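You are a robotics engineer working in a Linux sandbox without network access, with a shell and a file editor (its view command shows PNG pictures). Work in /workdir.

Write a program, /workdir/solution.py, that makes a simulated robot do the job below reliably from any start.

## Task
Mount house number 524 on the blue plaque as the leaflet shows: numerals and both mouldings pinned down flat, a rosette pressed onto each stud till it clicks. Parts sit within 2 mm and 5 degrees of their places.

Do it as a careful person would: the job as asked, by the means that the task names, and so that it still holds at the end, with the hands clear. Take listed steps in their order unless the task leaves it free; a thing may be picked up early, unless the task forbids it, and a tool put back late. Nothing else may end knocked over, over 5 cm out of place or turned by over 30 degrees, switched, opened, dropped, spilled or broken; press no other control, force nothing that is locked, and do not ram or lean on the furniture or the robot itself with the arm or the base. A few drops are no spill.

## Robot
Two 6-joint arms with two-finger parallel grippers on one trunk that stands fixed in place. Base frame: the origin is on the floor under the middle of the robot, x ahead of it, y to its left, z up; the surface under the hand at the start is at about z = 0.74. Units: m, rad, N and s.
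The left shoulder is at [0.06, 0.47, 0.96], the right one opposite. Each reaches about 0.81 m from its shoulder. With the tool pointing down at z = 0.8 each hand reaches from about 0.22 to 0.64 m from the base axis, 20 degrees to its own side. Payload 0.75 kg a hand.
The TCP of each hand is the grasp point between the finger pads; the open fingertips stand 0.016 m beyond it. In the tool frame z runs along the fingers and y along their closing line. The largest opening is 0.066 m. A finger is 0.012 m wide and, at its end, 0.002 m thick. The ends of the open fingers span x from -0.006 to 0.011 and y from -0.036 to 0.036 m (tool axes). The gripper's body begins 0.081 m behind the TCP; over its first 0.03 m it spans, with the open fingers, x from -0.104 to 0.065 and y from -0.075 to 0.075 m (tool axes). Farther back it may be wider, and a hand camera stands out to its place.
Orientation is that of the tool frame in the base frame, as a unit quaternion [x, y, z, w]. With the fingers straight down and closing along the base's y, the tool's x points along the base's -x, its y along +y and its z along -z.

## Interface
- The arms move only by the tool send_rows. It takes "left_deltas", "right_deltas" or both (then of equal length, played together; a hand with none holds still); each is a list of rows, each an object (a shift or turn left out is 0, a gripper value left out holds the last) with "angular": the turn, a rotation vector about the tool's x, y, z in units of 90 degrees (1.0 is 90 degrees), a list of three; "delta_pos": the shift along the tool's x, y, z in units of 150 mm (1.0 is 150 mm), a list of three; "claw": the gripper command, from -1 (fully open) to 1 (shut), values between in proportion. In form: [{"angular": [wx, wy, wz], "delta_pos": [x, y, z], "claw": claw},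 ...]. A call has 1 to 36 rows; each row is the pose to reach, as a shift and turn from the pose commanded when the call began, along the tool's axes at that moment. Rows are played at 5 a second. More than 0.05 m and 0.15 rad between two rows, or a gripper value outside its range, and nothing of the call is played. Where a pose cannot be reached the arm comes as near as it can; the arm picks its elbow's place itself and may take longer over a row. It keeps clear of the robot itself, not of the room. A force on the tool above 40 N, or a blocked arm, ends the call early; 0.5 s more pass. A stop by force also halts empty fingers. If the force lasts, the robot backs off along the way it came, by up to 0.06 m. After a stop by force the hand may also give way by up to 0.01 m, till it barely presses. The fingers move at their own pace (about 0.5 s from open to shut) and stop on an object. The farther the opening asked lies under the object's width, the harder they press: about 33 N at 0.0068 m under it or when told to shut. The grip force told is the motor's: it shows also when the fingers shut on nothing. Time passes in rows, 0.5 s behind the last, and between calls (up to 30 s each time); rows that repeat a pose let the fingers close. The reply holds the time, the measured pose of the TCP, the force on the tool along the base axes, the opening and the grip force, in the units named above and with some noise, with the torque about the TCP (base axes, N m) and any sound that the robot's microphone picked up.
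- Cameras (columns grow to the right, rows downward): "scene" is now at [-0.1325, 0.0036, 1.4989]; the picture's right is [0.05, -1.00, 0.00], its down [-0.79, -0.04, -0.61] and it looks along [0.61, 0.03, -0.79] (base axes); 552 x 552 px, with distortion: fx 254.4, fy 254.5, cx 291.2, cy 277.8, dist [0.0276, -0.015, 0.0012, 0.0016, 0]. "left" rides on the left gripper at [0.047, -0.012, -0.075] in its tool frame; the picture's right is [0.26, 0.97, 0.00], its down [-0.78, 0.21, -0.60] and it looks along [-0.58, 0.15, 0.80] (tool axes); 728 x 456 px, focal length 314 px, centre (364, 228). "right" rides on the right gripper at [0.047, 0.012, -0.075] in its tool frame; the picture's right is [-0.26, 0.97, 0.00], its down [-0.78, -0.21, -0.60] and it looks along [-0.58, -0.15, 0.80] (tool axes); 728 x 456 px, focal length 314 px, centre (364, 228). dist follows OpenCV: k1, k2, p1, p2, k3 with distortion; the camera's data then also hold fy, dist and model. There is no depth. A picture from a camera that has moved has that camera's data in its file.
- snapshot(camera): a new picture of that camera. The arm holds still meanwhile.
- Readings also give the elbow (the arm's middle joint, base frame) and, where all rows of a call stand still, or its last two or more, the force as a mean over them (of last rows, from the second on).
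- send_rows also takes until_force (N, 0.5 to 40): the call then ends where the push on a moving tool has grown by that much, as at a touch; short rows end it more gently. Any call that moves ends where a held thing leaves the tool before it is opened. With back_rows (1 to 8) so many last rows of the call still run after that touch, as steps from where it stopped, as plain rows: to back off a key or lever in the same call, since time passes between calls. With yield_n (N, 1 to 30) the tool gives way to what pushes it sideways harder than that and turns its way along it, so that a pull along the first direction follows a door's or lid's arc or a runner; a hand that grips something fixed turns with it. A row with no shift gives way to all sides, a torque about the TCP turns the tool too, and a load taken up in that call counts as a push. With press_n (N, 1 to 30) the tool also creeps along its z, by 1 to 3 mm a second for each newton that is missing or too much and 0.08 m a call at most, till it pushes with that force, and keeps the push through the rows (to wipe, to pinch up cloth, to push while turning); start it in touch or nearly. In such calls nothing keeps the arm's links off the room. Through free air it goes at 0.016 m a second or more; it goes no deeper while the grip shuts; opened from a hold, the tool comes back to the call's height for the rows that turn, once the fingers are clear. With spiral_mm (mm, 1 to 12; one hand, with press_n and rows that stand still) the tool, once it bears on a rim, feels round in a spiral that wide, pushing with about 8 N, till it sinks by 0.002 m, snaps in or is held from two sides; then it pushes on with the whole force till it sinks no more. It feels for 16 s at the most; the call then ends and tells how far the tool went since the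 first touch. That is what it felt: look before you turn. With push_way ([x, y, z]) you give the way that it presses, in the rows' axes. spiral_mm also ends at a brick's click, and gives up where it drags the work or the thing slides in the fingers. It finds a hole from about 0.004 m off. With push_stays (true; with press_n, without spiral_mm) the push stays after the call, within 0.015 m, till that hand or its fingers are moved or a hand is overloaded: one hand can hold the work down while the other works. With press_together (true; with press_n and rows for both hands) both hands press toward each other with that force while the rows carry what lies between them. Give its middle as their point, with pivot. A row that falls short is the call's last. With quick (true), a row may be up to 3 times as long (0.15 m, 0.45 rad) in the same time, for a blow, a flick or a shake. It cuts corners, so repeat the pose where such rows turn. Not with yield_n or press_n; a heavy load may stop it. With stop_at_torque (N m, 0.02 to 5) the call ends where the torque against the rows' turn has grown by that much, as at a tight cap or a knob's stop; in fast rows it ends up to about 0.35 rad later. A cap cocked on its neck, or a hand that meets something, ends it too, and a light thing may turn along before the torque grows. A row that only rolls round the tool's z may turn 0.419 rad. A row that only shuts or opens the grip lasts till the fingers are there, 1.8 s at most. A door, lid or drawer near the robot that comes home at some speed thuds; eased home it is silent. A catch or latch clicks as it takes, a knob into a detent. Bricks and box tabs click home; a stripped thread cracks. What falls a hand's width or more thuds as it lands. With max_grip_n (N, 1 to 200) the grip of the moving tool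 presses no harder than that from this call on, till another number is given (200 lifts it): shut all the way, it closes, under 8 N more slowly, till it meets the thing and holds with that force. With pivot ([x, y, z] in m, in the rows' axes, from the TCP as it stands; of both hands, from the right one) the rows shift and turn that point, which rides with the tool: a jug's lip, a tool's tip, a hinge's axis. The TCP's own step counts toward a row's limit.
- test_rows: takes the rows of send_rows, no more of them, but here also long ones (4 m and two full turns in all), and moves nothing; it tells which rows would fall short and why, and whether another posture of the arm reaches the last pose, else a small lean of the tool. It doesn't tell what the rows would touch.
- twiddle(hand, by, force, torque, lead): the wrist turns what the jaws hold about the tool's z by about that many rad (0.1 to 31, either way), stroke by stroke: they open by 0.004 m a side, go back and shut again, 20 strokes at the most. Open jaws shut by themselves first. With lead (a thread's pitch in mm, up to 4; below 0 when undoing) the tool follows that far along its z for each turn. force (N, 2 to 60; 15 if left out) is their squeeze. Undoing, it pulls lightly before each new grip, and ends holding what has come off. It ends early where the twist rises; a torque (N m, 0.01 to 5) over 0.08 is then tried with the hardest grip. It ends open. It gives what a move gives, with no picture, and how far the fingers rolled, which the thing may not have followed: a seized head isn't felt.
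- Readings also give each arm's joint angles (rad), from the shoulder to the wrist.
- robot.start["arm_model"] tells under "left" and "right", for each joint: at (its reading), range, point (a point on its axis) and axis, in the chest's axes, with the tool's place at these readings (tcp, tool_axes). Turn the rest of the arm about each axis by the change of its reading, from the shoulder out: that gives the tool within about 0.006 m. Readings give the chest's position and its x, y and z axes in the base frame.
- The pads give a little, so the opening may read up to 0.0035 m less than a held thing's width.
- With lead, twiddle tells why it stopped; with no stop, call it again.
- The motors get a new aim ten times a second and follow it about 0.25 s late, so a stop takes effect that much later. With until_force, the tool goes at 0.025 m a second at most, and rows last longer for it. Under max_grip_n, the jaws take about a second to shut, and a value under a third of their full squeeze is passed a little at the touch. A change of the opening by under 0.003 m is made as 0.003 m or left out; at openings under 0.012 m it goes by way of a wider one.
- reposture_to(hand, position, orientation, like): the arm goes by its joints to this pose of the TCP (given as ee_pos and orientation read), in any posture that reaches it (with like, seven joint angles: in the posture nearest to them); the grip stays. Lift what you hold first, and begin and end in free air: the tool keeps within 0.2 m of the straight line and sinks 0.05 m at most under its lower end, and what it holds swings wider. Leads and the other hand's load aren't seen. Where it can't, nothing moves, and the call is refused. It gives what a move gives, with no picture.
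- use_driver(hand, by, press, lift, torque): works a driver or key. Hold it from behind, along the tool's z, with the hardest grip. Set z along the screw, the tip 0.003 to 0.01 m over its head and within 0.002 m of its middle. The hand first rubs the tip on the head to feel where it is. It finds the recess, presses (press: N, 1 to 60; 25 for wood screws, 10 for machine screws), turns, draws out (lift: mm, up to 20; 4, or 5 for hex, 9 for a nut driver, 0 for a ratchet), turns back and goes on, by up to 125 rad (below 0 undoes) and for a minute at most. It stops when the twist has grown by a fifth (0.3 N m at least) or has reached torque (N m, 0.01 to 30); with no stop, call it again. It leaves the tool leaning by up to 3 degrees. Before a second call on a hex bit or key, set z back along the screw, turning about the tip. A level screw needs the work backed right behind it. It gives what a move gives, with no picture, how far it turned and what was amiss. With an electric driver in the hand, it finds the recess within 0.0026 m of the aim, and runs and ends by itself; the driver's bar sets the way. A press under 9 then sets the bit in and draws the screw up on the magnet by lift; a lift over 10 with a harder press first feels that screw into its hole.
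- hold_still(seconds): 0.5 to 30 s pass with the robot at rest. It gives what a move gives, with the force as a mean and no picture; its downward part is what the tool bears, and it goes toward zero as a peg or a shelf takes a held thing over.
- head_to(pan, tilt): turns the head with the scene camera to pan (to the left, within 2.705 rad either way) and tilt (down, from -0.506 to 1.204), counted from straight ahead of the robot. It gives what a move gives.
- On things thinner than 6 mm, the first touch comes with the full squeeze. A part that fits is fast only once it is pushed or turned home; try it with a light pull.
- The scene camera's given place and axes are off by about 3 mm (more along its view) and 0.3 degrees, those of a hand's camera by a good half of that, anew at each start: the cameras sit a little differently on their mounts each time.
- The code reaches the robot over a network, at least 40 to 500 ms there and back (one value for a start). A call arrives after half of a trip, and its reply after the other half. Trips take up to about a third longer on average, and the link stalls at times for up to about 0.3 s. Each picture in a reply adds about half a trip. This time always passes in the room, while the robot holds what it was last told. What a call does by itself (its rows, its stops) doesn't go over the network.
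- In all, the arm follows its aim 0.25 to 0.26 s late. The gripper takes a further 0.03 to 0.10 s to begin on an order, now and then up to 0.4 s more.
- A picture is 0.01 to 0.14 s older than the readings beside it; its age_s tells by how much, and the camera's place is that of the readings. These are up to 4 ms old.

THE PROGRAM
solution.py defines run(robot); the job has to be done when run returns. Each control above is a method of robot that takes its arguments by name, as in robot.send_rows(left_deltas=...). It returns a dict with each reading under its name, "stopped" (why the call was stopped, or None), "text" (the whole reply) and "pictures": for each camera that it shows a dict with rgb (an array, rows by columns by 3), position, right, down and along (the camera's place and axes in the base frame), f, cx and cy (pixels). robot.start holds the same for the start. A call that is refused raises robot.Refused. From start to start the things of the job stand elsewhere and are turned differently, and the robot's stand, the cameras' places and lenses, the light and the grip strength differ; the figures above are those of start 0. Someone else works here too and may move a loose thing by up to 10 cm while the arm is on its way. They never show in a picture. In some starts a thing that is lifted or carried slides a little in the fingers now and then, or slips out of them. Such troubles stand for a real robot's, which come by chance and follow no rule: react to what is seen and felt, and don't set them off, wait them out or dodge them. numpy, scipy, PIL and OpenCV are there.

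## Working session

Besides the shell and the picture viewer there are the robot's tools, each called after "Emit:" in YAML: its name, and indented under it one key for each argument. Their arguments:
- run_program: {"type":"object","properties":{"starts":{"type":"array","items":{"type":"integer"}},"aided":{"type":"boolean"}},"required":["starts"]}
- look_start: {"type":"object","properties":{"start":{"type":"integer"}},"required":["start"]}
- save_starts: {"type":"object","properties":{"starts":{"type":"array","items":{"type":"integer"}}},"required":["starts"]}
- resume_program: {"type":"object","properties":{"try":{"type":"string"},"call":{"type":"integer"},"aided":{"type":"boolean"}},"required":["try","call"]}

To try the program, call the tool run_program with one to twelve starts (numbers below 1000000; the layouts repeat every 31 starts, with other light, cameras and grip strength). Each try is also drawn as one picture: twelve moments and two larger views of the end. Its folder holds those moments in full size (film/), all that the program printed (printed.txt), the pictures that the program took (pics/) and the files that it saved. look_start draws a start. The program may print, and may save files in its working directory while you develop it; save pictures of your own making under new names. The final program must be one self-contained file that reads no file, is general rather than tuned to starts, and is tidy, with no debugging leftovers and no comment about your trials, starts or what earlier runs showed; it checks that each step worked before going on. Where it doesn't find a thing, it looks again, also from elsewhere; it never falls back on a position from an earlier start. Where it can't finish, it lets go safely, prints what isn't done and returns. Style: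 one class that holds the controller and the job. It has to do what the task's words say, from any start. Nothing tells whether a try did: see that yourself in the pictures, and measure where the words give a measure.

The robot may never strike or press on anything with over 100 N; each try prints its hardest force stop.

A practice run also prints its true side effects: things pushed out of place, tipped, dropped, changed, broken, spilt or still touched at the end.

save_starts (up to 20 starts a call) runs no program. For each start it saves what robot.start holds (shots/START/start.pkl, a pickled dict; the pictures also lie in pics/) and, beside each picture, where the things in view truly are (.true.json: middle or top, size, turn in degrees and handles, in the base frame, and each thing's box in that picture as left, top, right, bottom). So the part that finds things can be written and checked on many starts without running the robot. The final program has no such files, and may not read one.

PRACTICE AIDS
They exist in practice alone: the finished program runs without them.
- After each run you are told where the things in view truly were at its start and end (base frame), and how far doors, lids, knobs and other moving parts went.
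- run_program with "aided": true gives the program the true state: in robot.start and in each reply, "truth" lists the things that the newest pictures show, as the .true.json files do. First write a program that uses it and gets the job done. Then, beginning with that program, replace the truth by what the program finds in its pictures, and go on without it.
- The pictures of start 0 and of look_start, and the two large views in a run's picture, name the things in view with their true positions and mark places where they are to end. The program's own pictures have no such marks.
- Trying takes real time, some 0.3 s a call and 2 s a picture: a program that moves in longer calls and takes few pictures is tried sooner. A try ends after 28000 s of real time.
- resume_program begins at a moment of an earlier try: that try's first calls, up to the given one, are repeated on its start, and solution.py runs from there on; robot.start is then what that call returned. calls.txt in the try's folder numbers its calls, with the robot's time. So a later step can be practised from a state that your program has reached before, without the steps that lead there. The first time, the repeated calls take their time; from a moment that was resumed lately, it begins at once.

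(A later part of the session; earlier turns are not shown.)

```bash
cd /workdir; cat src/c_see.py
```

```text
    # ------------------------------------------------------------------ pictures

    @staticmethod
    def told_camera(picture):
        axes = np.array([picture["right"], picture["down"], picture["along"]]).T
        return pose(picture["position"], Rotation.from_matrix(axes).as_matrix())

    def look(self, camera):
        return self.make_view(camera, self.robot.snapshot(camera=camera)["pictures"][camera])

    def make_view(self, camera, picture):
        """An undistorted picture with its camera's pose and a mask of what the fingers leave free."""
        rgb, f, centre = picture["rgb"], picture["f"], np.array([picture["cx"], picture["cy"]])
        if picture.get("dist") is not None:
            lens = np.array([[f, 0, centre[0]], [0, picture.get("fy", f), centre[1]], [0, 0, 1]])
            ideal = np.array([[f, 0, centre[0]], [0, f, centre[1]], [0, 0, 1]])
            rgb = cv2.undistort(rgb, lens, np.array(picture["dist"], float), None, ideal)
        arm = self.arms.get(camera)
        view = SimpleNamespace(rgb=rgb.astype(np.float32), f=f, centre=centre, camera=self.told_camera(picture), arm=arm,
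                               free=np.pad(np.ones(np.subtract(rgb.shape[:2], 6), np.uint8), 3))
        if arm:
            view.q = self.joints(arm)
            view.camera = self.true_tool(arm, view.q) @ arm.mount
            view = self.without_fingers(view, self.gap(arm))
        return view

    def without(self, view, *bodies):
        """The view with convex bodies masked out, each given as its pose in the camera's frame and its points."""
        free = view.free.copy()
        for seen, points in bodies:
            points = points[carry(seen, points)[:, 2] > 0.01]
            if len(points):
                hull = cv2.convexHull(self.project(view, seen, points).round().astype(np.int32))
                cv2.fillConvexPoly(free, hull, 0)
                cv2.polylines(free, [hull], True, 0, 7)
        return SimpleNamespace(**{**vars(view), "free": free})

    def without_fingers(self, view, gap):
        return self.without(view, *[(inverse(view.arm.mount), (piece + [0, gap / 2, 0]) * [1, side, 1])
                                    for side in (1, -1) for piece in (BLADE, KNUCKLE)])

    def without_load(self, view):
        load = view.arm.load
        return self.without(view, (inverse(view.arm.mount) @ load.held, load.part.body)) if load else view

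    @staticmethod
    def project(view, seen, points):
        local = carry(seen, points)
        return local[..., :2] / np.maximum(local[..., 2:], 1e-3) * view.f + view.centre

    @staticmethod
    def sample(image, pixels):
        pixels = np.clip(pixels, -9, 9999).astype(np.float32)
        return cv2.remap(image, pixels[..., 0], pixels[..., 1], cv2.INTER_LINEAR)

    def top_view(self, view, seen, half, step):
        """The picture resampled on the plane z = 0 of a frame, its mask, and the place of each sample."""
        xs, ys = (np.arange(-n, n + 1) * step for n in np.round(np.array(half) / step))
        places = np.stack(np.broadcast_arrays(xs[None], ys[:, None], 0.0), -1)
        pixels = self.project(view, seen, places)
        return self.sample(view.rgb, pixels), self.sample(view.free, pixels) > 0, places

    def blank_view(self, arm):
        """What the hand's camera will have free, with the fingers open or round their load."""
        view = self.make_view(arm.hand, arm.first_picture)
        view.free[12:-12, 12:-12] = 1
        view.free = cv2.erode(view.free, np.ones((19, 19), np.uint8))
        return self.without_load(self.without_fingers(view, self.gap(arm) if arm.load else FULL_OPEN))

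    def clarity(self, view, cameras, points):
        """How well each of some points on the table would show from each of some camera poses, from 0 to 1."""
        rays = points - cameras[:, None, :3, 3]
        distance = np.linalg.norm(rays, axis=2)
        visible = self.sample(view.free, self.project(view, inverse(cameras), points)) > 0
        return visible * np.clip(-rays[..., 2] / distance * 3 - 1.1, 0, 1) * np.minimum(0.25 / distance, 1) ** 2

    def vantage(self, arm, points, worth, height, yaws=np.arange(0, 360, 45) * DEG):
        """An easy tool pose, with the fingertips so high above the table, that shows most of what is worth seeing."""
        x, y, yaw = (grid.ravel() for grid in np.meshgrid(np.arange(0.27, 0.66, 0.04), np.arange(-0.66, 0.67, 0.04), yaws))
        tools = np.vstack([flat(x, y, TABLE + height, yaw) @ pointing((0, 0, 0), 0, lean) for lean in (0, 0.3)])
        strain = self.strain(arm, tools)
        tools, strain = tools[strain < 2], strain[strain < 2]
        shown = self.clarity(self.blank_view(arm), tools @ arm.mount, points) @ worth
        turning = np.abs(wrap(heading(tools) - heading(self.true_tool(arm))))
        for best in np.argsort(-shown * (1 - 0.08 * strain - 0.03 * turning)):
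            if self.posture(arm, tools[best]) is not None:
                return tools[best]
        raise RuntimeError("no place to look from")

    # ------------------------------------------------------------------ fitting shapes to pictures

    def silhouette(self, view, seen, shape):
        """Points on the edges by which a shape shows against its background, their pixels and outward normals."""
        outward = -1
        if shape.solid is not None:
            solid = shape.solid[carry(seen, shape.solid)[:, 2] > 0.01]
            solid = solid if len(solid) > 2 else shape.solid
            order = cv2.convexHull(self.project(view, seen, solid).astype(np.float32), returnPoints=False)[:, 0]
            start, end, outward = solid[order], solid[np.roll(order, -1)], 1
        elif shape.lines is not None:
            start, end = shape.lines[:, 0], shape.lines[:, 1]
        else:
            start = at_height(shape.outline, 0)
            end = np.roll(start, -1, 0)
        counts = np.maximum(np.round(np.linalg.norm(end - start, axis=1) / shape.spacing), 1).astype(int)
        edge = np.repeat(np.arange(len(start)), counts)
        share = np.concatenate([(np.arange(n) + 0.5) / n for n in counts])
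        points, along = start[edge] + (end - start)[edge] * share[:, None], unit(end - start)[edge]
        if shape.thick:
            eye = inverse(seen)[:3, 3]
            facing = ((eye - points)[:, :2] * along[:, [1, 0]] * [1, -1]).sum(1) > 0
            foot = points - [0, 0, shape.thick]
            polygon, clear = (shape.outline / MM).astype(np.float32), facing.copy()
            for rise in (0.3, 0.65, 1.0):
                ray = (foot + (eye - foot) * rise * shape.thick / (eye[2] + shape.thick)) / MM
                clear &= [cv2.pointPolygonTest(polygon, (x, y), False) < 0 for x, y, _ in ray]
            points, along = np.where(facing[:, None], foot, points)[clear | ~facing], along[clear | ~facing]
        pixels = self.project(view, seen, points)
        tangent = unit(self.project(view, seen, points + 1e-4 * along) - pixels)
        return points, pixels, outward * tangent[:, [1, 0]] * [1, -1]

    def find_edges(self, view, seen, shape, reach):
        """A shape's visible edge points, the pixels where the picture has those edges, their normals, and how plain they are."""
        points, pixels, normals = self.silhouette(view, seen, shape)
        visible = np.all([self.sample(view.free, (pixels + k * normals)[None])[0] > 0 for k in (-2, 2)], axis=0)
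        points, pixels, normals = points[visible], pixels[visible], normals[visible]
        if not visible.any():
            return points, pixels, normals, np.zeros(0)
        steps = np.arange(-reach - 3, reach + 3.1, 0.5)
        line = pixels[:, None] + steps[:, None] * normals[:, None]
        across = (normals[:, [1, 0]] * [1, -1])[:, None]
        profile = sum(self.sample(view.rgb, line + k * across) for k in (-1, 0, 1)) / 3
        slope = np.linalg.norm(ndimage.gaussian_filter1d(profile, 1.6, axis=1, order=1), axis=2)
        level = shape.cue(ndimage.gaussian_filter1d(profile, 1.2, axis=1))
        free = self.sample(view.free, line) > 0
        drop = (level[:, 2:-10] - level[:, 10:-2]) * free[:, 2:-10] * free[:, 10:-2]
        before, peak, after = slope[:, 5:-7], slope[:, 6:-6], slope[:, 7:-5]
        score = np.clip(drop, 0, 0.8) * (peak >= before) * (peak > after) * np.sqrt(peak)
        best = np.arange(len(pixels)), (score * np.exp(-(steps[6:-6] / reach) ** 2)).argmax(1)
        curve = np.minimum(before[best] + after[best] - 2 * peak[best], -1e-6)
        offset = steps[6:-6][best[1]] + np.clip(0.25 * (before[best] - after[best]) / curve, -0.5, 0.5)
        plain = np.clip((drop[best] - 0.08) / 0.25, 0, 1) * (score[best] > 0)
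        return points, pixels + offset[:, None] * normals, normals, plain

    @staticmethod
    def pixel_slopes(view, seen, points):
        """How the pixels of points move with a small shift and turn of their frame."""
        local = carry(seen, points)
        lens = np.zeros((len(points), 2, 3))
        lens[:, 0, 0] = lens[:, 1, 1] = 1
        lens[:, :, 2] = -local[:, :2] / local[:, 2:]
        shift = (lens * (view.f / local[:, 2, None, None])) @ seen[:3, :3]
        return np.concatenate([shift, np.cross(points[:, None], shift)], axis=2)

    def fit(self, pieces, guess, spread, reaches, marks=None, start=None):
        """Refines a thing's pose in the camera's frame on the edges of its pieces (view, shape, pose on the thing).

        The result tells what share of the edge points agree, and how many of them face each of the thing's four sides.
        """
        view, seen, stiffness = pieces[0][0], guess if start is None else start, np.linalg.inv(spread)
        for reach in reaches:
            edges = []
            for masked, outline, place in pieces:
                points, found, normals, plain = self.find_edges(masked, seen @ place, outline, reach)
                edges.append((carry(place, points), found, normals, plain, np.full(len(points), outline.blur)))
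            points, found, normals, plain, blur = (np.concatenate(column) for column in zip(*edges))
            for _ in range(4):
                misses = ((found - self.project(view, seen, points)) * normals).sum(1)
                facing = (self.pixel_slopes(view, seen, points) * normals[:, :, None]).sum(1)
                miss, slopes, weight = misses, facing, plain / (1 + (misses / (0.3 * reach)) ** 2) ** 2 / blur ** 2
                if marks is not None:
                    off = marks[1] - self.project(view, seen, marks[0])
                    trust = 1 / (1 + (off ** 2).sum(1) / (0.5 * reach) ** 2) ** 2 / 0.25 ** 2
                    slopes = np.vstack([slopes, self.pixel_slopes(view, seen, marks[0]).reshape(-1, 6)])
                    miss, weight = np.r_[miss, off.ravel()], np.r_[weight, np.repeat(trust, 2)]
                info = (slopes.T * weight) @ slopes
                pull = (slopes.T * weight) @ miss - stiffness @ twist(inverse(guess) @ seen)
                seen = nudged(seen, np.linalg.solve(info + stiffness, pull))
        agree = (np.abs(misses) < 1.0) & (plain > 0.2)
        sides = (unit(facing[agree, :2]) @ np.array([(1, -1, 0, 0), (0, 0, 1, -1)]) > 0.6).sum(0)
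        return SimpleNamespace(seen=seen, frame=view.camera @ seen, info=info, count=int(agree.sum()), sides=sides,
                               support=agree.sum() / max(len(agree), 1))

    def search(self, view, middle, half, shape, step, yaws, count=1):
        """The best matches of a shape's outline lying flat around a place: (score, pose), best first."""
        frame = pose(middle)
        rgb, free, places = self.top_view(view, inverse(view.camera) @ frame, half, step)
        level = shape.cue(rgb) * free
        radius = int(np.linalg.norm(shape.outline, axis=1).max() / step + shape.border / step + 2)
        size = [fft.next_fast_len(n + 2 * radius, True) for n in free.shape]
        spectra = [fft.rfft2(layer.astype(np.float32), size) for layer in (free, level, level ** 2)]
        best, best_yaw = np.full(free.shape, -1.0), np.zeros(free.shape)
        for yaw in yaws:
            corners = carry(flat(0, 0, 0, yaw), at_height(shape.outline, 0))[:, :2]
            body = np.zeros((2 * radius + 1,) * 2, np.uint8)
            cv2.fillPoly(body, [np.round((radius - corners / step) * 16).astype(np.int32)], 1, shift=4)
            window = cv2.distanceTransform(1 - body, cv2.DIST_L2, 3) <= shape.border / step
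            kernels = [fft.rfft2(layer.astype(np.float32), size) for layer in (window, body)]
            area, total, squares, inner, product = (
                fft.irfft2(spectra[i] * kernels[k], size)[radius:radius + free.shape[0], radius:radius + free.shape[1]]
                for i, k in ((0, 0), (1, 0), (2, 0), (0, 1), (1, 1)))
            area = np.maximum(area, 1)
            scatter = np.maximum(squares - total ** 2 / area, 0) + 0.05 ** 2 * area
            score = (product - total * inner / area) / np.sqrt(scatter * np.maximum(inner - inner ** 2 / area, 1))
            score *= np.clip(1.6 * area / window.sum(), 0, 1) * (0.85 + 0.15 * inner / body.sum())
            best_yaw[score > best] = yaw
            best = np.maximum(best, score)
        peaks = np.argwhere(best == ndimage.maximum_filter(best, 2 * int(0.012 / step) + 1))
        peaks = sorted(map(tuple, peaks), key=lambda peak: -best[peak])[:count]
        return [(best[peak], frame @ flat(*places[peak], best_yaw[peak])) for peak in peaks]

    def calibrate_mount(self, arm):
        """Finds how the camera sits on the hand from the edges of the fingers in its picture."""
        view = self.make_view(arm.hand, arm.first_picture)
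        view.free[3:-3, 3:-3] = 1
        edges = BLADE_EDGES + [0, self.gap(arm) / 2, 0]
        fingers = shape(darkness, lines=np.r_[edges, edges[:, ::-1] * [1, -1, 1]], spacing=2 * MM)
        found = self.fit([(view, fingers, np.eye(4))], inverse(arm.told_mount), doubt(1.5, 0.12, arm.told_mount),
                         (18, 12, 8, 5, 3, 2, 2))
        if found.support > 0.6:
            arm.mount = inverse(found.seen)

    # ------------------------------------------------------------------ tracking the plaque

    def plaque(self, state=None):
        x, y, yaw = (self.state if state is None else state)[20:]
        return flat(x, y, FACE, yaw)

    def reset_plaque(self, frame, shift, turn):
        self.state[20:] = frame[0, 3], frame[1, 3], heading(frame)
        self.spread[20:], self.spread[:, 20:] = 0, 0
        self.loosen_plaque(shift, turn)

    def loosen_plaque(self, shift, turn):
        self.spread[20:, 20:] += np.diag(np.array([shift, shift, turn]) ** 2)

    def expected_plaque(self, view, state):
        """The plaque's pose in the camera's frame for a state, and how it changes with the state."""
        def seen(trial):
            return inverse(self.true_tool(view.arm, view.q, trial) @ view.arm.mount) @ self.plaque(trial)

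        middle, slopes = seen(state), np.zeros((6, len(state)))
        for i in np.r_[view.arm.slot, 20:23]:
            slopes[:, i] = twist(inverse(middle) @ seen(state + 1e-5 * np.eye(len(state))[i])) / 1e-5
        return middle, slopes

    def uncovered(self, points):
        """Those of some points on the plaque that no mounted part covers."""
        pins = [carry(step.seat, pin)[:2] for step in self.steps if step.done for pin in step.part.pins]
        return points[[all(np.linalg.norm(point[:2] - pin) > 3 * MM for pin in pins) for point in points]]

    def find_rings(self, view, seen):
        """Pixels of all that looks like a brass ring on the plaque's face."""
        step = 0.4 * MM
        rgb, free, places = self.top_view(view, seen, (0.15, 0.1), step)
        radius = np.hypot(*np.mgrid[-16:17, -16:17]) * step
        ring = cv2.GaussianBlur(((radius < 4.7 * MM) - 1.1 * (radius < 2.5 * MM)).astype(np.float32), (0, 0), 1.3)
        score = np.pad(cv2.matchTemplate(rgb[..., 0], ring, cv2.TM_CCOEFF_NORMED), 16)
        peaks = (score == ndimage.maximum_filter(score, 15)) & (score > 0.7) & ndimage.minimum_filter(free, 21)
        found = []
        for row, col in np.argwhere(peaks):
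            lines = score[row, col - 1:col + 2], score[row - 1:row + 2, col]
            shift = [(a - c) / min(2 * (a + c - 2 * b), -1e-9) for a, b, c in lines]
            found.append(places[row, col] + np.r_[shift, 0] * step)
        return self.project(view, seen, np.array(found).reshape(-1, 3))

    def match_rings(self, view, holes, guess, spread):
        """Pairs the rings in a picture with the plaque's holes: the pose that this gives, and the pairs."""
        pixels, stiffness = self.find_rings(view, guess), np.linalg.inv(spread)
        best = (0.0, guess, (holes[:0], pixels[:0]))
        for first in np.ndindex(len(holes), len(pixels)):
            pairs, seen = [first], guess
            while True:
                rings, found = (list(side) for side in zip(*pairs))
                slopes = self.pixel_slopes(view, seen, holes)
                used = slopes[rings].reshape(-1, 6) / 0.5
                unsure = np.linalg.inv(used.T @ used + stiffness)
                for _ in range(3):
                    miss = (pixels[found] - self.project(view, seen, holes[rings])).ravel() / 0.5
                    seen = nudged(seen, unsure @ (used.T @ miss - stiffness @ twist(inverse(guess) @ seen)))
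                moved = twist(inverse(guess) @ seen)
                score = 14 * len(pairs) - moved @ stiffness @ moved - miss @ miss
                if score > best[0]:
                    best = (score, seen, (holes[rings], pixels[found]))
                off = pixels[None] - self.project(view, seen, holes)[:, None]
                gates = np.linalg.inv(slopes @ unsure @ slopes.transpose(0, 2, 1) + 0.8 ** 2 * np.eye(2))
                cost = np.einsum("rpi,rij,rpj->rp", off, gates, off)
                cost[rings], cost[:, found] = np.inf, np.inf
                if score < -16 or cost.min() > 12:
                    break
                pairs.append(np.unravel_index(cost.argmin(), cost.shape))
        return best[1:]

    def measure_plaque(self, view):
        """Fits the plaque, by its rings, rim, studs and mounted numerals, to a hand's picture; None if that is not sure."""
        guess, slopes = self.expected_plaque(view, self.state)
        wobble = doubt(0.5, 0.15, inverse(view.arm.mount @ guess))
        spread = slopes @ self.spread @ slopes.T + wobble
        mounted = [step for step in self.steps if step.done]
        view = self.without_load(view)
        bare = self.without(view, *[(guess @ step.seat, step.part.body) for step in mounted])
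        start, marks = self.match_rings(bare, self.uncovered(RINGS), guess, spread)
        pieces = ([(bare, PLAQUE, np.eye(4))] + [(bare, STUD, pose(stud)) for stud in self.uncovered(STUDS)]
                  + [(view, step.part.shape, step.seat) for step in mounted if step.part.shape.solid is None])
        rings = len(marks[0])
        found = self.fit(pieces, guess, spread, (4, 3, 2) if rings > 2 else (16, 11, 7, 5, 3, 2, 2), marks, start)
        found.guess, found.spread, found.wobble, found.rings = guess, spread, wobble, rings
        found.evidence = found.count + 20 * rings
        lengthwise = rings > 0 or found.sides[:2].sum() >= 6
        sure = rings >= 5 or (found.evidence >= 50 and found.support >= (0.4 if rings > 2 else 0.6) and lengthwise)
        return found if sure else None

    def learn_from(self, view, found):
        """Brings the arm's errors and the plaque's pose into line with a measurement (an iterated Kalman step)."""
        info = np.linalg.solve(np.eye(6) + found.info @ found.wobble, found.info)
        stiffness = np.linalg.inv(found.spread)
        held_back = np.linalg.pinv(found.info + 1e-3 * stiffness) @ stiffness @ twist(inverse(found.guess) @ found.seen)
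        state = self.state
        for _ in range(3):
            middle, slopes = self.expected_plaque(view, state)
            gain = self.spread @ slopes.T @ np.linalg.solve(np.eye(6) + info @ slopes @ self.spread @ slopes.T, info)
            state = self.state + gain @ (twist(inverse(middle) @ found.seen) + held_back + slopes @ (state - self.state))
        self.state = state
        self.spread = self.spread - gain @ slopes @ self.spread
        self.spread = (self.spread + self.spread.T) / 2
        self.spread[view.arm.slot, view.arm.slot] += np.diag([0.5e-3] * 6 + [0] * 4) ** 2
        self.loosen_plaque(1 * MM, 0.25 * DEG)
        view.camera = self.true_tool(view.arm, view.q) @ view.arm.mount

    def sight_plaque(self, view):
        found = self.measure_plaque(view)
        if found:
            self.learn_from(view, found)
        return found is not None

    def settle_on_plaque(self, view, frame):
        """Measures the plaque from a rough pose, trying it both ways round."""
        before, tries = (self.state.copy(), self.spread.copy()), []
        for turn in (0, np.pi):
            self.reset_plaque(frame @ flat(0, 0, 0, turn), 7 * MM, 3 * DEG)
            found = self.measure_plaque(view)
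            tries.append((found.evidence if found else 0, turn, found))
        worse, (evidence, turn, found) = sorted(tries, key=lambda entry: entry[0])
        if evidence < worse[0] + 25:
            self.state, self.spread = before
            return False
        self.reset_plaque(frame @ flat(0, 0, 0, turn), 7 * MM, 3 * DEG)
        self.learn_from(view, found)
        return True

    def survey(self):
        """Finds the trays and, roughly, the plaque with the head's camera; returns the plaque's pose."""
        for arm in self.arms.values():
            self.park(arm)
        for pan in (None, 0.0, 0.4, -0.4):
            if pan is not None:
                self.now = self.robot.head_to(pan=pan, tilt=0.9)
            view = self.look("scene")
            score, frame = self.search(view, (0.45, 0, FACE), (0.3, 0.55), PLAQUE, 5 * MM, np.arange(0, 180, 4) * DEG)[0]
            if score > 0.5:
                break
        else:
            raise RuntimeError("the plaque is not to be seen")
        for hand, tray in TRAYS.items():
            middle = (0.52, 0.75 * self.arms[hand].shoulder[1], TABLE + 0.012)
            self.trays[hand] = self.search(view, middle, (0.3, 0.3), tray, 5 * MM, np.arange(0, 180, 5) * DEG)[0][1]
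        spread = doubt((10, 10, 0.1), (0.01, 0.01, 6))
        return self.fit([(view, PLAQUE, np.eye(4))], inverse(view.camera) @ frame, spread, (4, 3, 2)).frame

    def view_plaque(self, arm, rough, height, yaws=np.arange(0, 360, 45) * DEG):
        points = carry(rough, np.vstack([RINGS, RINGS, STUDS, at_height(BOARD, 0)]))
        self.travel(arm, self.vantage(arm, points, np.ones(len(points)), height, yaws))
        view = self.look(arm.hand)
        if arm.load:
            self.check_load(view)
        return view

    def find_plaque(self, arm, rough=None):
        """Looks for the plaque where it should be, then round about, then with the head, till it is measured."""
        for attempt, height in enumerate((0.11, 0.15, 0.13, 0.09, 0.17, 0.12)):
            if attempt in (2, 4):
                rough = self.survey()
            view = self.view_plaque(arm, self.plaque() if rough is None else rough, height)
            if rough is None and self.sight_plaque(view):
                return
            middle = (self.plaque() if rough is None else rough)[:3, 3]
            score, frame = self.search(self.without_load(view), middle, (0.3, 0.3), PLAQUE, 4 * MM, np.arange(0, 180, 3) * DEG)[0]
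            rough = frame if score > 0.55 else rough
            if rough is not None and self.settle_on_plaque(view, rough):
                return
        raise RuntimeError("the plaque could not be measured")

    def calibrate(self, arm, rough=None):
        """Learns an arm's errors from several views of the plaque."""
        self.find_plaque(arm, rough)
        first = heading(self.true_tool(arm) @ FINGERS_DOWN)
        for height, turn in ((0.08, 60), (0.15, -50), (0.07, 0)):
            yaws = first + (turn + np.array([-15, 0, 15])) * DEG
            self.sight_plaque(self.view_plaque(arm, self.plaque(), height, yaws))
        arm.calibrated = True
```

```bash
cd /workdir; cat src/d_job.py
```

```text
    # ------------------------------------------------------------------ drawing the plaque within reach

    def clearance_map(self, extra):
        """A function that tells how far points on the table lie from the trays, the robot's base and a further spot."""
        cell, corner = 5 * MM, np.array([0.0, -0.9])
        free = np.zeros((361, 201), np.uint8)
        free[:, int(TABLE_FREE[0] / cell):int(TABLE_FREE[1] / cell)] = 1
        things = [carry(frame, at_height(TRAYS[hand].outline, 0))[:, :2] for hand, frame in self.trays.items()]
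        for outline in things + [extra]:
            cv2.fillConvexPoly(free, cv2.convexHull(np.round((outline - corner) / cell).astype(np.int32)), 0)
        distance = (cv2.distanceTransform(free, cv2.DIST_L2, 3) - cv2.distanceTransform(1 - free, cv2.DIST_L2, 3)) * cell
        return lambda points: self.sample(distance, (points[..., :2] - corner) / cell)

    @staticmethod
    def dragged(plaques, studs, shifts):
        """Where plaques end when each is drawn by a stud, about which it is free to turn."""
        places, yaws = carry(plaques, studs[:, None])[:, 0], heading(plaques)
        bearing, radius = np.arctan2(studs[:, 1], studs[:, 0]), np.linalg.norm(studs, axis=1)
        for _ in range(12):
            across = np.cos(yaws + bearing) * shifts[:, 1] - np.sin(yaws + bearing) * shifts[:, 0]
            yaws = yaws + across / 12 * radius / (radius ** 2 + DRAG_RADIUS ** 2)
        return flat(*(places + shifts).T, yaws) @ flat(*(-studs).T, 0)

    @staticmethod
    def poking(arm, point, lean=None):
        """Tool pose that faces away from the shoulder with the fingertips at a point, leaning as little as it can."""
        away = (point - arm.shoulder)[:2]
        if lean is None:
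            lean = np.arcsin(np.clip((np.linalg.norm(away) - 0.565) / 0.216, 0, 0.65))
        return pointing(point, np.arctan2(away[1], away[0]), lean)

    def strokes(self, plaques, clearance):
        """All strokes that may follow some poses of the plaque: whence, arm, stud, shift, outcome and cost."""
        arms, studs = list(self.arms.values()), self.uncovered(STUDS)
        shifts = np.vstack([at_height(circle(length), 0) for length in (0.04, 0.08, 0.12, 0.17, 0.23)])
        whence, arm, stud, shift = np.indices((len(plaques), len(arms), len(studs), len(shifts))).reshape(4, -1)
        start = carry(plaques, studs)[whence, stud]
        ends = np.array([start, start + shifts[shift]])
        reach = np.linalg.norm((ends - np.array([each.shoulder for each in arms])[arm])[..., :2], axis=2)
        able = (reach.max(0) < 0.64) & (reach.min(0) > 0.36) & (ends[..., 0].min(0) > TABLE_FREE[0] + 0.055)
        whence, arm, stud, shift = whence[able], arm[able], studs[stud[able]], shifts[shift[able]]
        cost = 1 + 3 * np.linalg.norm(shift, axis=1) + (np.maximum(reach.max(0)[able] - 0.57, 0) / 0.06) ** 2
        margin = np.minimum(clearance(carry(plaques, RIM)).min(1), 0.02)[whence]
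        for share in (0.25, 0.5, 0.75, 1):
            outcome = self.dragged(plaques[whence], stud, share * shift)
            cost += (np.maximum(margin - clearance(carry(outcome, RIM)).min(1), 0) / 0.012) ** 2
        return whence, [arms[i] for i in arm], stud, shift, outcome, cost

    def placing_strain(self, step, plaques, tools):
        """Strain of placing a part, for each pose of the plaque, each tool pose on the part and each way round."""
        seats = step.seat @ flat(0, 0, 0, step.part.turns)
        return self.strain(self.arms[step.part.hand], plaques[:, None, None] @ (seats @ tools[:, None]))

    def hardship(self, step, lying, plaques):
        """For poses of the plaque: the strain of a step, and that of the later steps of the same arm."""
        def least(later, picking):
            tools = later.part.grips
            if later.part.snaps:
                tools, picking = tools[:len(LEANS[3:])], picking.reshape(-1, len(LEANS[3:])).min(0)
            return (self.placing_strain(later, plaques, tools).min(2) + picking).min(1)

        picking = self.strain(self.arms[step.part.hand], lying @ step.part.grips)
        picking -= picking.min()
        rest = [np.minimum(least(later, np.zeros(len(later.part.grips))), 4) for later in self.steps
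                if later is not step and not later.done and later.part.hand == step.part.hand]
        away = np.linalg.norm((carry(plaques, step.seat[:3, 3]) - self.arms[step.part.hand].shoulder)[:, :2], axis=1)
        return np.minimum(least(step, picking), 8 + 20 * away), sum(rest)

    def plan_stroke(self, step, lying):
        """The first of up to two strokes that ease the coming steps most, or None if the plaque lies well enough."""
        plaques = self.plaque()[None]
        now, later = self.hardship(step, lying, plaques)
        if now[0] < 1.2 or not len(self.uncovered(STUDS)):
            return None
        clearance = self.clearance_map(carry(lying, step.part.body)[:, :2])
        best, choice, spent, firsts = (2 * now + later)[0] - 0.3, None, np.zeros(1), None
        for _ in range(2):
            whence, arms, studs, shifts, plaques, cost = self.strokes(plaques, clearance)
            if not len(cost):
                break
            firsts = [firsts[i] for i in whence] if firsts else list(zip(arms, studs, shifts))
            now, later = self.hardship(step, lying, plaques)
            spent = spent[whence] + cost
            total = spent + 2 * now + later
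            if total.min() < best:
                best, choice = total.min(), firsts[total.argmin()]
            keep = np.argsort(total)[:30]
            plaques, spent, firsts = plaques[keep], spent[keep], [firsts[i] for i in keep]
        return choice

    def drag(self, arm, stud, shift):
        """Draws the plaque over the table by a stud."""
        if not arm.calibrated:
            self.calibrate(arm)
        start = carry(self.plaque(), stud)
        lean = max(np.arccos(-self.poking(arm, point)[2, 2]) for point in (start, start + shift))

        def at(height, share=0.0):
            return self.poking(arm, carry(self.plaque(), stud) + share * shift + (0, 0, height + 5 * MM * np.sin(lean)), lean)

        self.travel(arm, at(0.035))
        if not self.sight_plaque(self.look(arm.hand)):
            self.find_plaque(arm)
            if np.linalg.norm(carry(self.plaque(), stud) - start) > 0.01:
                return
            self.travel(arm, at(0.035))
        self.move(arm, at(0.014), stride=0.004, ease=True, learn=0.5, opening=0.028)
        self.creep(arm, at(-2 * MM), learn=0)
        self.set_fingers(arm, 0)
        before = self.true_tool(arm)
        try:
            if abs(self.gap(arm) - STUD_WIDTH) > 2 * MM:
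                raise RuntimeError("the stud was missed")
            count = int(np.ceil(np.linalg.norm(shift) / 0.02))
            self.move(arm, *[at(-3 * MM, share) for share in np.arange(1, count + 1) / count], stride=0.008)
            self.relax(arm)
        finally:
            went = (carry(self.true_tool(arm), TIP) - carry(before, TIP)) * (1, 1, 0)
            self.reset_plaque(self.dragged(self.plaque()[None], stud[None], went[None])[0], 0.006, 0.08)
        self.set_fingers(arm, 0.028)
        self.find_plaque(arm)

    # ------------------------------------------------------------------ finding and taking a part

    def refine(self, view, part, frame, spread, reaches=(14, 10, 7, 5, 3, 2, 2)):
        """Fits a part that lies at about a pose; the result's spread serves as that of the next look."""
        found = self.fit([(view, part.shape, np.eye(4))], inverse(view.camera) @ frame, spread, reaches)
        found.spread = np.linalg.inv(np.linalg.inv(spread) + found.info / 6) + doubt(0.7, 0.25)
        return found

    def is_spoken_for(self, frame):
        """Whether a place is that of a mounted part or of the hanger."""
        place = carry(inverse(self.plaque()), frame[:3, 3])
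        taken = [(step.seat, step.part.shape.outline) for step in self.steps if step.done] + [(pose(HANGER), circle(0.008))]
        return any(np.all(np.abs(place - seat[:3, 3])[:2] < np.abs(outline).max(0) + 8 * MM) for seat, outline in taken)

    def spot(self, view, part, middle, half):
        """The best match of a loose part around a place in a view, or None."""
        radius = np.linalg.norm(part.shape.outline, axis=1).max()
        yaws = np.arange(0, 2 * np.pi / len(part.turns), 4 * MM / radius)
        best, best_rank = None, 0.0
        for score, frame in self.search(view, (*middle[:2], part.rest - 0.004 * (part.shape.solid is not None)),
                                        (half, half), part.shape, 2 * MM, yaws, 6):
            if score < 0.5 or frame[0, 3] > TABLE_FREE[1] + 0.07 or self.is_spoken_for(frame):
                continue
            for tilt in part.tilts:
                guess = flat(*frame[:2, 3], part.rest, heading(frame)) @ pose(turn=(0, tilt, 0))
                ray = np.r_[unit(carry(inverse(guess), view.camera[:3, 3])), 0, 0, 0] * 8 * MM
                spread = doubt((4, 4, 1), (3, 3, 4) if part.shape.solid is None else (0.5, 0.5, 2)) + np.outer(ray, ray)
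                found = self.refine(view, part, guess, spread, (8, 6, 4, 3, 2, 2))
                rank = score + found.support - 0.1 * bool(tilt)
                if found.support > 0.6 and rank > best_rank:
                    best, best_rank = found, rank
        return best

    def locate(self, arm, step):
        """Looks for a step's part: first where it was last seen and in its tray, then all over the arm's side."""
        x, y = np.meshgrid(np.arange(0.24, 0.78, 0.03), np.arange(-0.3, 0.7, 0.03) * np.sign(arm.shoulder[1]))
        places = np.c_[x.ravel(), y.ravel(), np.full(x.size, step.part.rest)]
        in_tray = np.all(np.abs(carry(inverse(self.trays[arm.hand]), places))[:, :2] < TRAYS[arm.hand].outline[2], axis=1)
        worth = 1.0 + 20 * in_tray
        if step.last_seen is not None:
            worth += 100 * np.exp(-(np.linalg.norm((places - step.last_seen)[:, :2], axis=1) / 0.07) ** 2)
        for attempt in range(14):
            self.travel(arm, self.vantage(arm, places, worth, (0.16, 0.19, 0.13)[attempt % 3]))
            view = self.look(arm.hand)
            found = self.spot(view, step.part, carry(view.camera, np.array([0, -0.03, 0.28])), 0.28)
            if found:
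                return found
            worth *= 1 - 0.85 * self.clarity(self.without_fingers(view, FULL_OPEN - 0.016), view.camera[None], places)[0]
        raise RuntimeError("the part is not to be found")

    def choose_grip(self, arm, step, lying):
        """The tool's pose on the part that is easiest both for taking and for placing it."""
        tools = step.part.grips
        cost = self.strain(arm, lying @ tools) + self.placing_strain(step, self.plaque()[None], tools)[0].min(1)
        for best in np.argsort(cost)[:np.isfinite(cost).sum()]:
            if all(self.posture(arm, raised(lying @ tools[best], height)) is not None for height in (0, 0.06)):
                return tools[best]
        raise RuntimeError("no grip reaches both the part and its place")

    def peek(self, arm, part, lying, grip):
        """A pose over a part, turned as for gripping it, from which all of it shows."""
        back, height = (grid.ravel() for grid in np.meshgrid(np.arange(0, 0.17, 0.015), (0.035, 0.06, 0.09)))
        tool = lying @ grip
        along = unit(tool[:2, 0])
        tools = flat(back * along[0], back * along[1], height, 0) @ tool
        shown = (self.clarity(self.blank_view(arm), tools @ arm.mount, carry(lying, part.body)) > 0).mean(1)
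        order = np.argsort(back + 2 * height - 2 * shown + 0.02 * self.strain(arm, tools))
        return next((tools[i] for i in order if self.posture(arm, tools[i]) is not None), raised(tool, 0.035))

    def levelled(self, frame):
        """A measured pose, set level if it is nearly so."""
        return flat(*frame[:3, 3], heading(frame)) if frame[2, 2] > np.cos(4 * DEG) else frame

    def pick(self, arm, step, found):
        """Closes in on a part, looking twice more, takes it and lifts it."""
        part = step.part
        grip = self.choose_grip(arm, step, self.levelled(found.frame))
        self.travel(arm, self.peek(arm, part, self.levelled(found.frame), grip))
        view, rough = self.look(arm.hand), found
        found = self.refine(view, part, rough.frame, rough.spread + doubt(2, 0.4))
        if found.support < 0.7 or found.sides.min() < 2:
            found = self.spot(view, part, rough.frame[:3, 3], 0.16)
            if not found or found.sides.min() < 2:
                raise RuntimeError("the part is no longer where it was")
            turns = found.frame @ flat(0, 0, 0, part.turns)
            found.frame = turns[np.abs(wrap(heading(turns) - heading(rough.frame))).argmin()]
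            if np.linalg.norm(twist(inverse(rough.frame) @ found.frame) * [1, 1, 1, 0.1, 0.1, 0.1]) > 0.02:
                return found
        step.last_seen = found.frame[:3, 3]
        self.move(arm, raised(self.levelled(found.frame) @ grip, 0.034), stride=0.012)
        self.move(arm, raised(self.levelled(found.frame) @ grip, 0.02), stride=0.003, ease=True, learn=0.5)
        found = self.refine(self.look(arm.hand), part, found.frame, found.spread)
        if found.support < 0.6:
            raise RuntimeError("the part is no longer where it was")
        lying = self.levelled(found.frame)
        self.move(arm, lying @ grip, stride=0.003, ease=True, learn=0.4, opening=part.openings[0])
        if self.true_tool(arm)[2, 3] > (lying @ grip)[2, 3] + 1.5 * MM:
            self.creep(arm, lying @ grip, learn=0)
        self.set_fingers(arm, 0)
        if abs(self.gap(arm) - part.width) > 3.5 * MM:
            raise RuntimeError("the grip missed the part")
        miss = twist(inverse(self.true_tool(arm)) @ lying @ grip) * [1, 0, 1, 0, 1, 0]
        held = nudged(np.eye(4), miss) @ inverse(grip)
        arm.load = SimpleNamespace(part=part, held=held, taken=held, origin=lying)
        self.rise(arm)
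        self.check_load(self.look(arm.hand))
        return None

    def check_load(self, view):
        """Measures how the part sits in the fingers; it may have slid between the pads."""
        arm = view.arm
        load, part = arm.load, arm.load.part
        if self.gap(arm) < part.width / 2:
            raise RuntimeError("the part has slipped out of the fingers")

        def attempt(start, millimetres, degrees):
            spread = doubt(millimetres, degrees, inverse(start) @ pose(TIP - (0, 0, 3 * MM)))
            return self.refine(view, part, self.true_tool(arm, view.q) @ start, spread)

        def good(found):
            return found.support > 0.75 and found.sides[:2].max() >= 2

        found = attempt(load.taken, *part.loose)
        if not good(found):
            starts = [pose(TIP + (x * MM, 0, z * MM), (0, turn * DEG, 0)) @ pose(-TIP) @ load.taken
                      for x, z in ((0, 0), (-6, 0), (6, 0), (0, 4), (0, -4)) for turn in (0, -7, 7, -16, 16)]
            found = max((attempt(start, np.maximum(part.loose[0], (4, 0, 3)), np.maximum(part.loose[1], (0, 6, 0)))
                         for start in starts), key=lambda each: each.support + 0.2 * good(each))
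            if found.support < 0.55:
                raise RuntimeError("the part cannot be made out in the fingers")
            load.taken = arm.mount @ found.seen
        load.held = arm.mount @ found.seen

    # ------------------------------------------------------------------ setting a part in

    def holding_at(self, arm, seat, height, offset=(0, 0), yaw=0.0):
        """The tool's pose that has its load so high above a seat on the plaque."""
        return self.plaque() @ seat @ flat(*offset, height, yaw) @ inverse(arm.load.held)

    def pin_heights(self, seat, part, frame):
        """How far the pins of a part at a pose stand above where they are when it is seated."""
        return (carry(inverse(self.plaque() @ seat) @ frame, part.pins) - part.pins)[:, 2]

    def load_height(self, arm, seat):
        return self.pin_heights(seat, arm.load.part, self.true_tool(arm) @ arm.load.held)

    def watch(self, arm):
        """Measures the load in the fingers and the plaque under it; tells whether the plaque was seen."""
        view = self.look(arm.hand)
        self.check_load(view)
        return self.sight_plaque(view)

    def lower(self, arm, seat, offset, aim, floor, force):
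        """Lowers the load in short steps till the push reaches a force, the aim a floor, or it snaps; returns the aim."""
        while aim > floor and not self.snapped:
            aim -= 3.5 * MM
            self.creep(arm, self.holding_at(arm, seat, aim, offset), learn=0)
            if self.push(arm) > force:
                break
        return aim

    def wiggle(self, arm, seat, offset, aim):
        """Turns and shifts a part that stands on its pins to and fro, so that they find their holes."""
        pins = arm.load.part.pins
        line = (pins[1] - pins[0])[:2]
        phases = np.linspace(0, 1, 25)[1:]
        self.move(arm, *[self.holding_at(arm, seat, aim, offset + 1.5 * MM * np.sin(2 * np.pi * phase) * unit(line),
                                         5 * MM / np.linalg.norm(line) * np.sin(6 * np.pi * phase)) for phase in phases])

    def engage(self, arm, seat):
        """Brings the load from just above its seat into it, feeling round for the holes if it stands on them."""
        part = arm.load.part
        for offset in FEELERS:
            self.creep(arm, self.holding_at(arm, seat, part.entry + 5 * MM, offset))
            self.watch(arm)
            self.snapped, free = False, self.push(arm)
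            aim = self.lower(arm, seat, offset, part.entry + 1 * MM, -3 * MM, free + 6)
            if part.snaps:
                if self.snapped or self.load_height(arm, seat).max() < 5.2 * MM:
                    self.lower(arm, seat, offset, aim, -0.018, free + 20)
                    return
            else:
                if self.load_height(arm, seat).mean() > 2.5 * MM:
                    self.wiggle(arm, seat, offset, aim)
                    self.lower(arm, seat, offset, aim, -3 * MM, free + 9)
                self.loosen_plaque(1.5 * MM, 0.4 * DEG)
                self.watch(arm)
                if self.load_height(arm, seat).max() < 4.5 * MM:
                    return
            self.move(arm, self.holding_at(arm, seat, part.entry + 0.016), stride=0.004, ease=True)
            self.loosen_plaque(1.5 * MM, 0.4 * DEG)
            if not self.watch(arm):
                break
        raise RuntimeError("the part did not find its place")

    def place(self, arm, step):
        """Carries the load to its place, sets it in and lets go."""
        for attempt in range(3):
            strain = self.placing_strain(step, self.plaque()[None], inverse(arm.load.held)[None])[0, 0]
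            seat = step.seat @ flat(0, 0, 0, step.part.turns[strain.argmin()])
            if self.posture(arm, self.holding_at(arm, seat, 0)) is None:
                self.put_down(arm, step)
                raise RuntimeError("its place is out of reach")
            self.travel(arm, self.holding_at(arm, seat, 0.048))
            before = self.plaque()
            if self.watch(arm) or attempt == 2:
                break
            self.find_plaque(arm)
            if np.linalg.norm((self.plaque() - before)[:2, 3]) < 4 * MM:
                self.travel(arm, self.holding_at(arm, seat, 0.048))
                break
        self.move(arm, self.holding_at(arm, seat, step.part.entry + 0.016), stride=0.004, ease=True, learn=0.5)
        self.engage(arm, seat)
        step.last_seen = carry(self.plaque(), step.seat[:3, 3])
        self.let_go(arm)

    def let_go(self, arm):
        self.relax(arm)
        opening, arm.load = arm.load.part.openings[1], None
        self.set_fingers(arm, opening)
        self.loosen_plaque(2 * MM, 0.5 * DEG)
        self.rise(arm)

    def put_down(self, arm, step):
        """Sets the load back where it was taken."""
        goal = arm.load.origin @ inverse(arm.load.held)
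        self.travel(arm, raised(goal, 0.028))
        self.creep(arm, raised(goal, 0.014))
        self.creep(arm, raised(goal, 0.002), learn=0)
        step.last_seen = arm.load.origin[:3, 3]
        self.let_go(arm)

    def press(self, arm, point, force):
        """Presses on a point with the shut fingertips till something snaps or a force is reached; returns their height."""
        self.travel(arm, self.poking(arm, point + (0, 0, 0.04)))
        self.sight_plaque(self.look(arm.hand))
        self.move(arm, self.poking(arm, point + (0, 0, 0.012)), stride=0.004, ease=True, learn=0.5, opening=0)
        self.snapped, free = False, self.push(arm)
        for depth in np.arange(0, 0.04, 0.003):
            self.creep(arm, self.poking(arm, point - (0, 0, depth)), learn=0)
            if self.snapped or self.push(arm) > min(free + force, 33):
                break
        self.relax(arm)
        height = self.tip_height(self.true_tool(arm)) - point[2]
        self.loosen_plaque(2 * MM, 0.5 * DEG)
        self.rise(arm)
        return height

    def inspect(self, arm, step):
        """Looks at a step's place: the part's pose there (None if it isn't near), and whether it is seated."""
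        part, found = step.part, None
        for height in (0.07, 0.1, 0.085):
            points = carry(self.plaque() @ step.seat, part.body[::2])
            around = carry(self.plaque(), np.vstack([RINGS, RIM]))
            worth = np.r_[np.full(len(points), 3 / len(points)), np.full(len(around), 1 / len(around))]
            yaws = heading(self.true_tool(arm) @ FINGERS_DOWN) + np.array([-30, 0, 30]) * DEG * (1 + 2 * (height > 0.07))
            self.travel(arm, self.vantage(arm, np.vstack([points, around]), worth, height, yaws))
            view = self.look(arm.hand)
            if not self.sight_plaque(self.without(view, (inverse(view.camera) @ self.plaque() @ step.seat, part.body))):
                self.find_plaque(arm)
                continue
            view.camera = self.true_tool(arm, view.q) @ arm.mount
            seat = self.plaque() @ step.seat
            found = self.refine(view, part, seat, doubt((0.7, 0.7, 3), (0.5, 0.5, 1) if part.snaps else (3, 2, 1)))
            misses = carry(inverse(seat) @ found.frame, part.pins + (0, 0, 0.01)) - part.pins - (0, 0, 0.01)
            if found.support > 0.7 and np.all(np.abs(misses) < np.array([1.8, 1.8, 2.0 if part.snaps else 3.0]) * MM):
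                return found, True
            if found.support > 0.7 and height > 0.07:
                break
        return found if found and found.support > 0.7 else None, False

    # ------------------------------------------------------------------ the job

    def fetch(self, arm, step, found):
        """Finds a step's part, draws the plaque within reach if need be, and takes the part."""
        for _ in range(4):
            found = found or self.locate(arm, step)
            step.last_seen = found.frame[:3, 3]
            for _ in range(5):
                stroke = self.plan_stroke(step, self.levelled(found.frame))
                if stroke is None:
                    break
                self.drag(*stroke)
            found = self.pick(arm, step, found)
            if arm.load:
                return
        raise RuntimeError("the part does not lie still")

    def recover(self, step):
        """After a failed check: lets go of what is not held properly and lifts the hands."""
        for arm in self.arms.values():
            if arm.parked:
                continue
            if arm.load and self.gap(arm) < arm.load.part.width / 2:
                step.last_seen, arm.load = self.true_tool(arm)[:3, 3], None
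            self.relax(arm)
            if not arm.load and self.gap(arm) < FULL_OPEN - 0.005:
                self.set_fingers(arm, self.gap(arm) + 0.012)
            self.loosen_plaque(3 * MM, 1 * DEG)
            self.rise(arm)

    def mount(self, step):
        """Does one step of the leaflet and checks it, beginning anew when something fails."""
        arm, found, troubled = self.arms[step.part.hand], None, False
        for _ in range(9):
            try:
                if troubled:
                    troubled = False
                    self.recover(step)
                if not arm.calibrated:
                    self.calibrate(arm)
                if not arm.load:
                    lying, found = found, None
                    self.fetch(arm, step, lying)
                self.place(arm, step)
                clicked = self.snapped
                if step.part.snaps and not clicked:
                    clicked = self.press(arm, carry(self.plaque(), step.seat[:3, 3]), 28) < 1.8 * MM or self.snapped
                found, seated = self.inspect(arm, step)
                if seated or (step.part.snaps and clicked and found):
                    return True
                print(f"{step.name}: not seated; trying again")
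            except (RuntimeError, self.robot.Refused) as trouble:
                print(f"{step.name}: {trouble}; trying again")
                troubled = True
        return False

    def finish(self, step):
        """Lays down what is still held and takes both hands away."""
        for arm in self.arms.values():
            try:
                self.recover(step)
                if arm.load:
                    self.put_down(arm, step)
                self.park(arm)
            except (RuntimeError, self.robot.Refused) as trouble:
                print(f"The {arm.hand} hand could not be cleared: {trouble}")

    def work(self):
        for arm in self.arms.values():
            self.calibrate_mount(arm)
        step = self.steps[0]
        try:
            self.calibrate(self.arms["left"], self.survey())
            for step in self.steps:
                step.done = self.mount(step)
                if not step.done:
                    break
                print(f"{step.name}: mounted")
        except (RuntimeError, self.robot.Refused) as trouble:
            print(f"Stopped: {trouble}")
        self.finish(step)
        missing = [step.name for step in self.steps if not step.done]
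        print("Not done: " + ", ".join(missing) if missing else "House number 524 is mounted.")


def run(robot):
    Mounter(robot).work()
```

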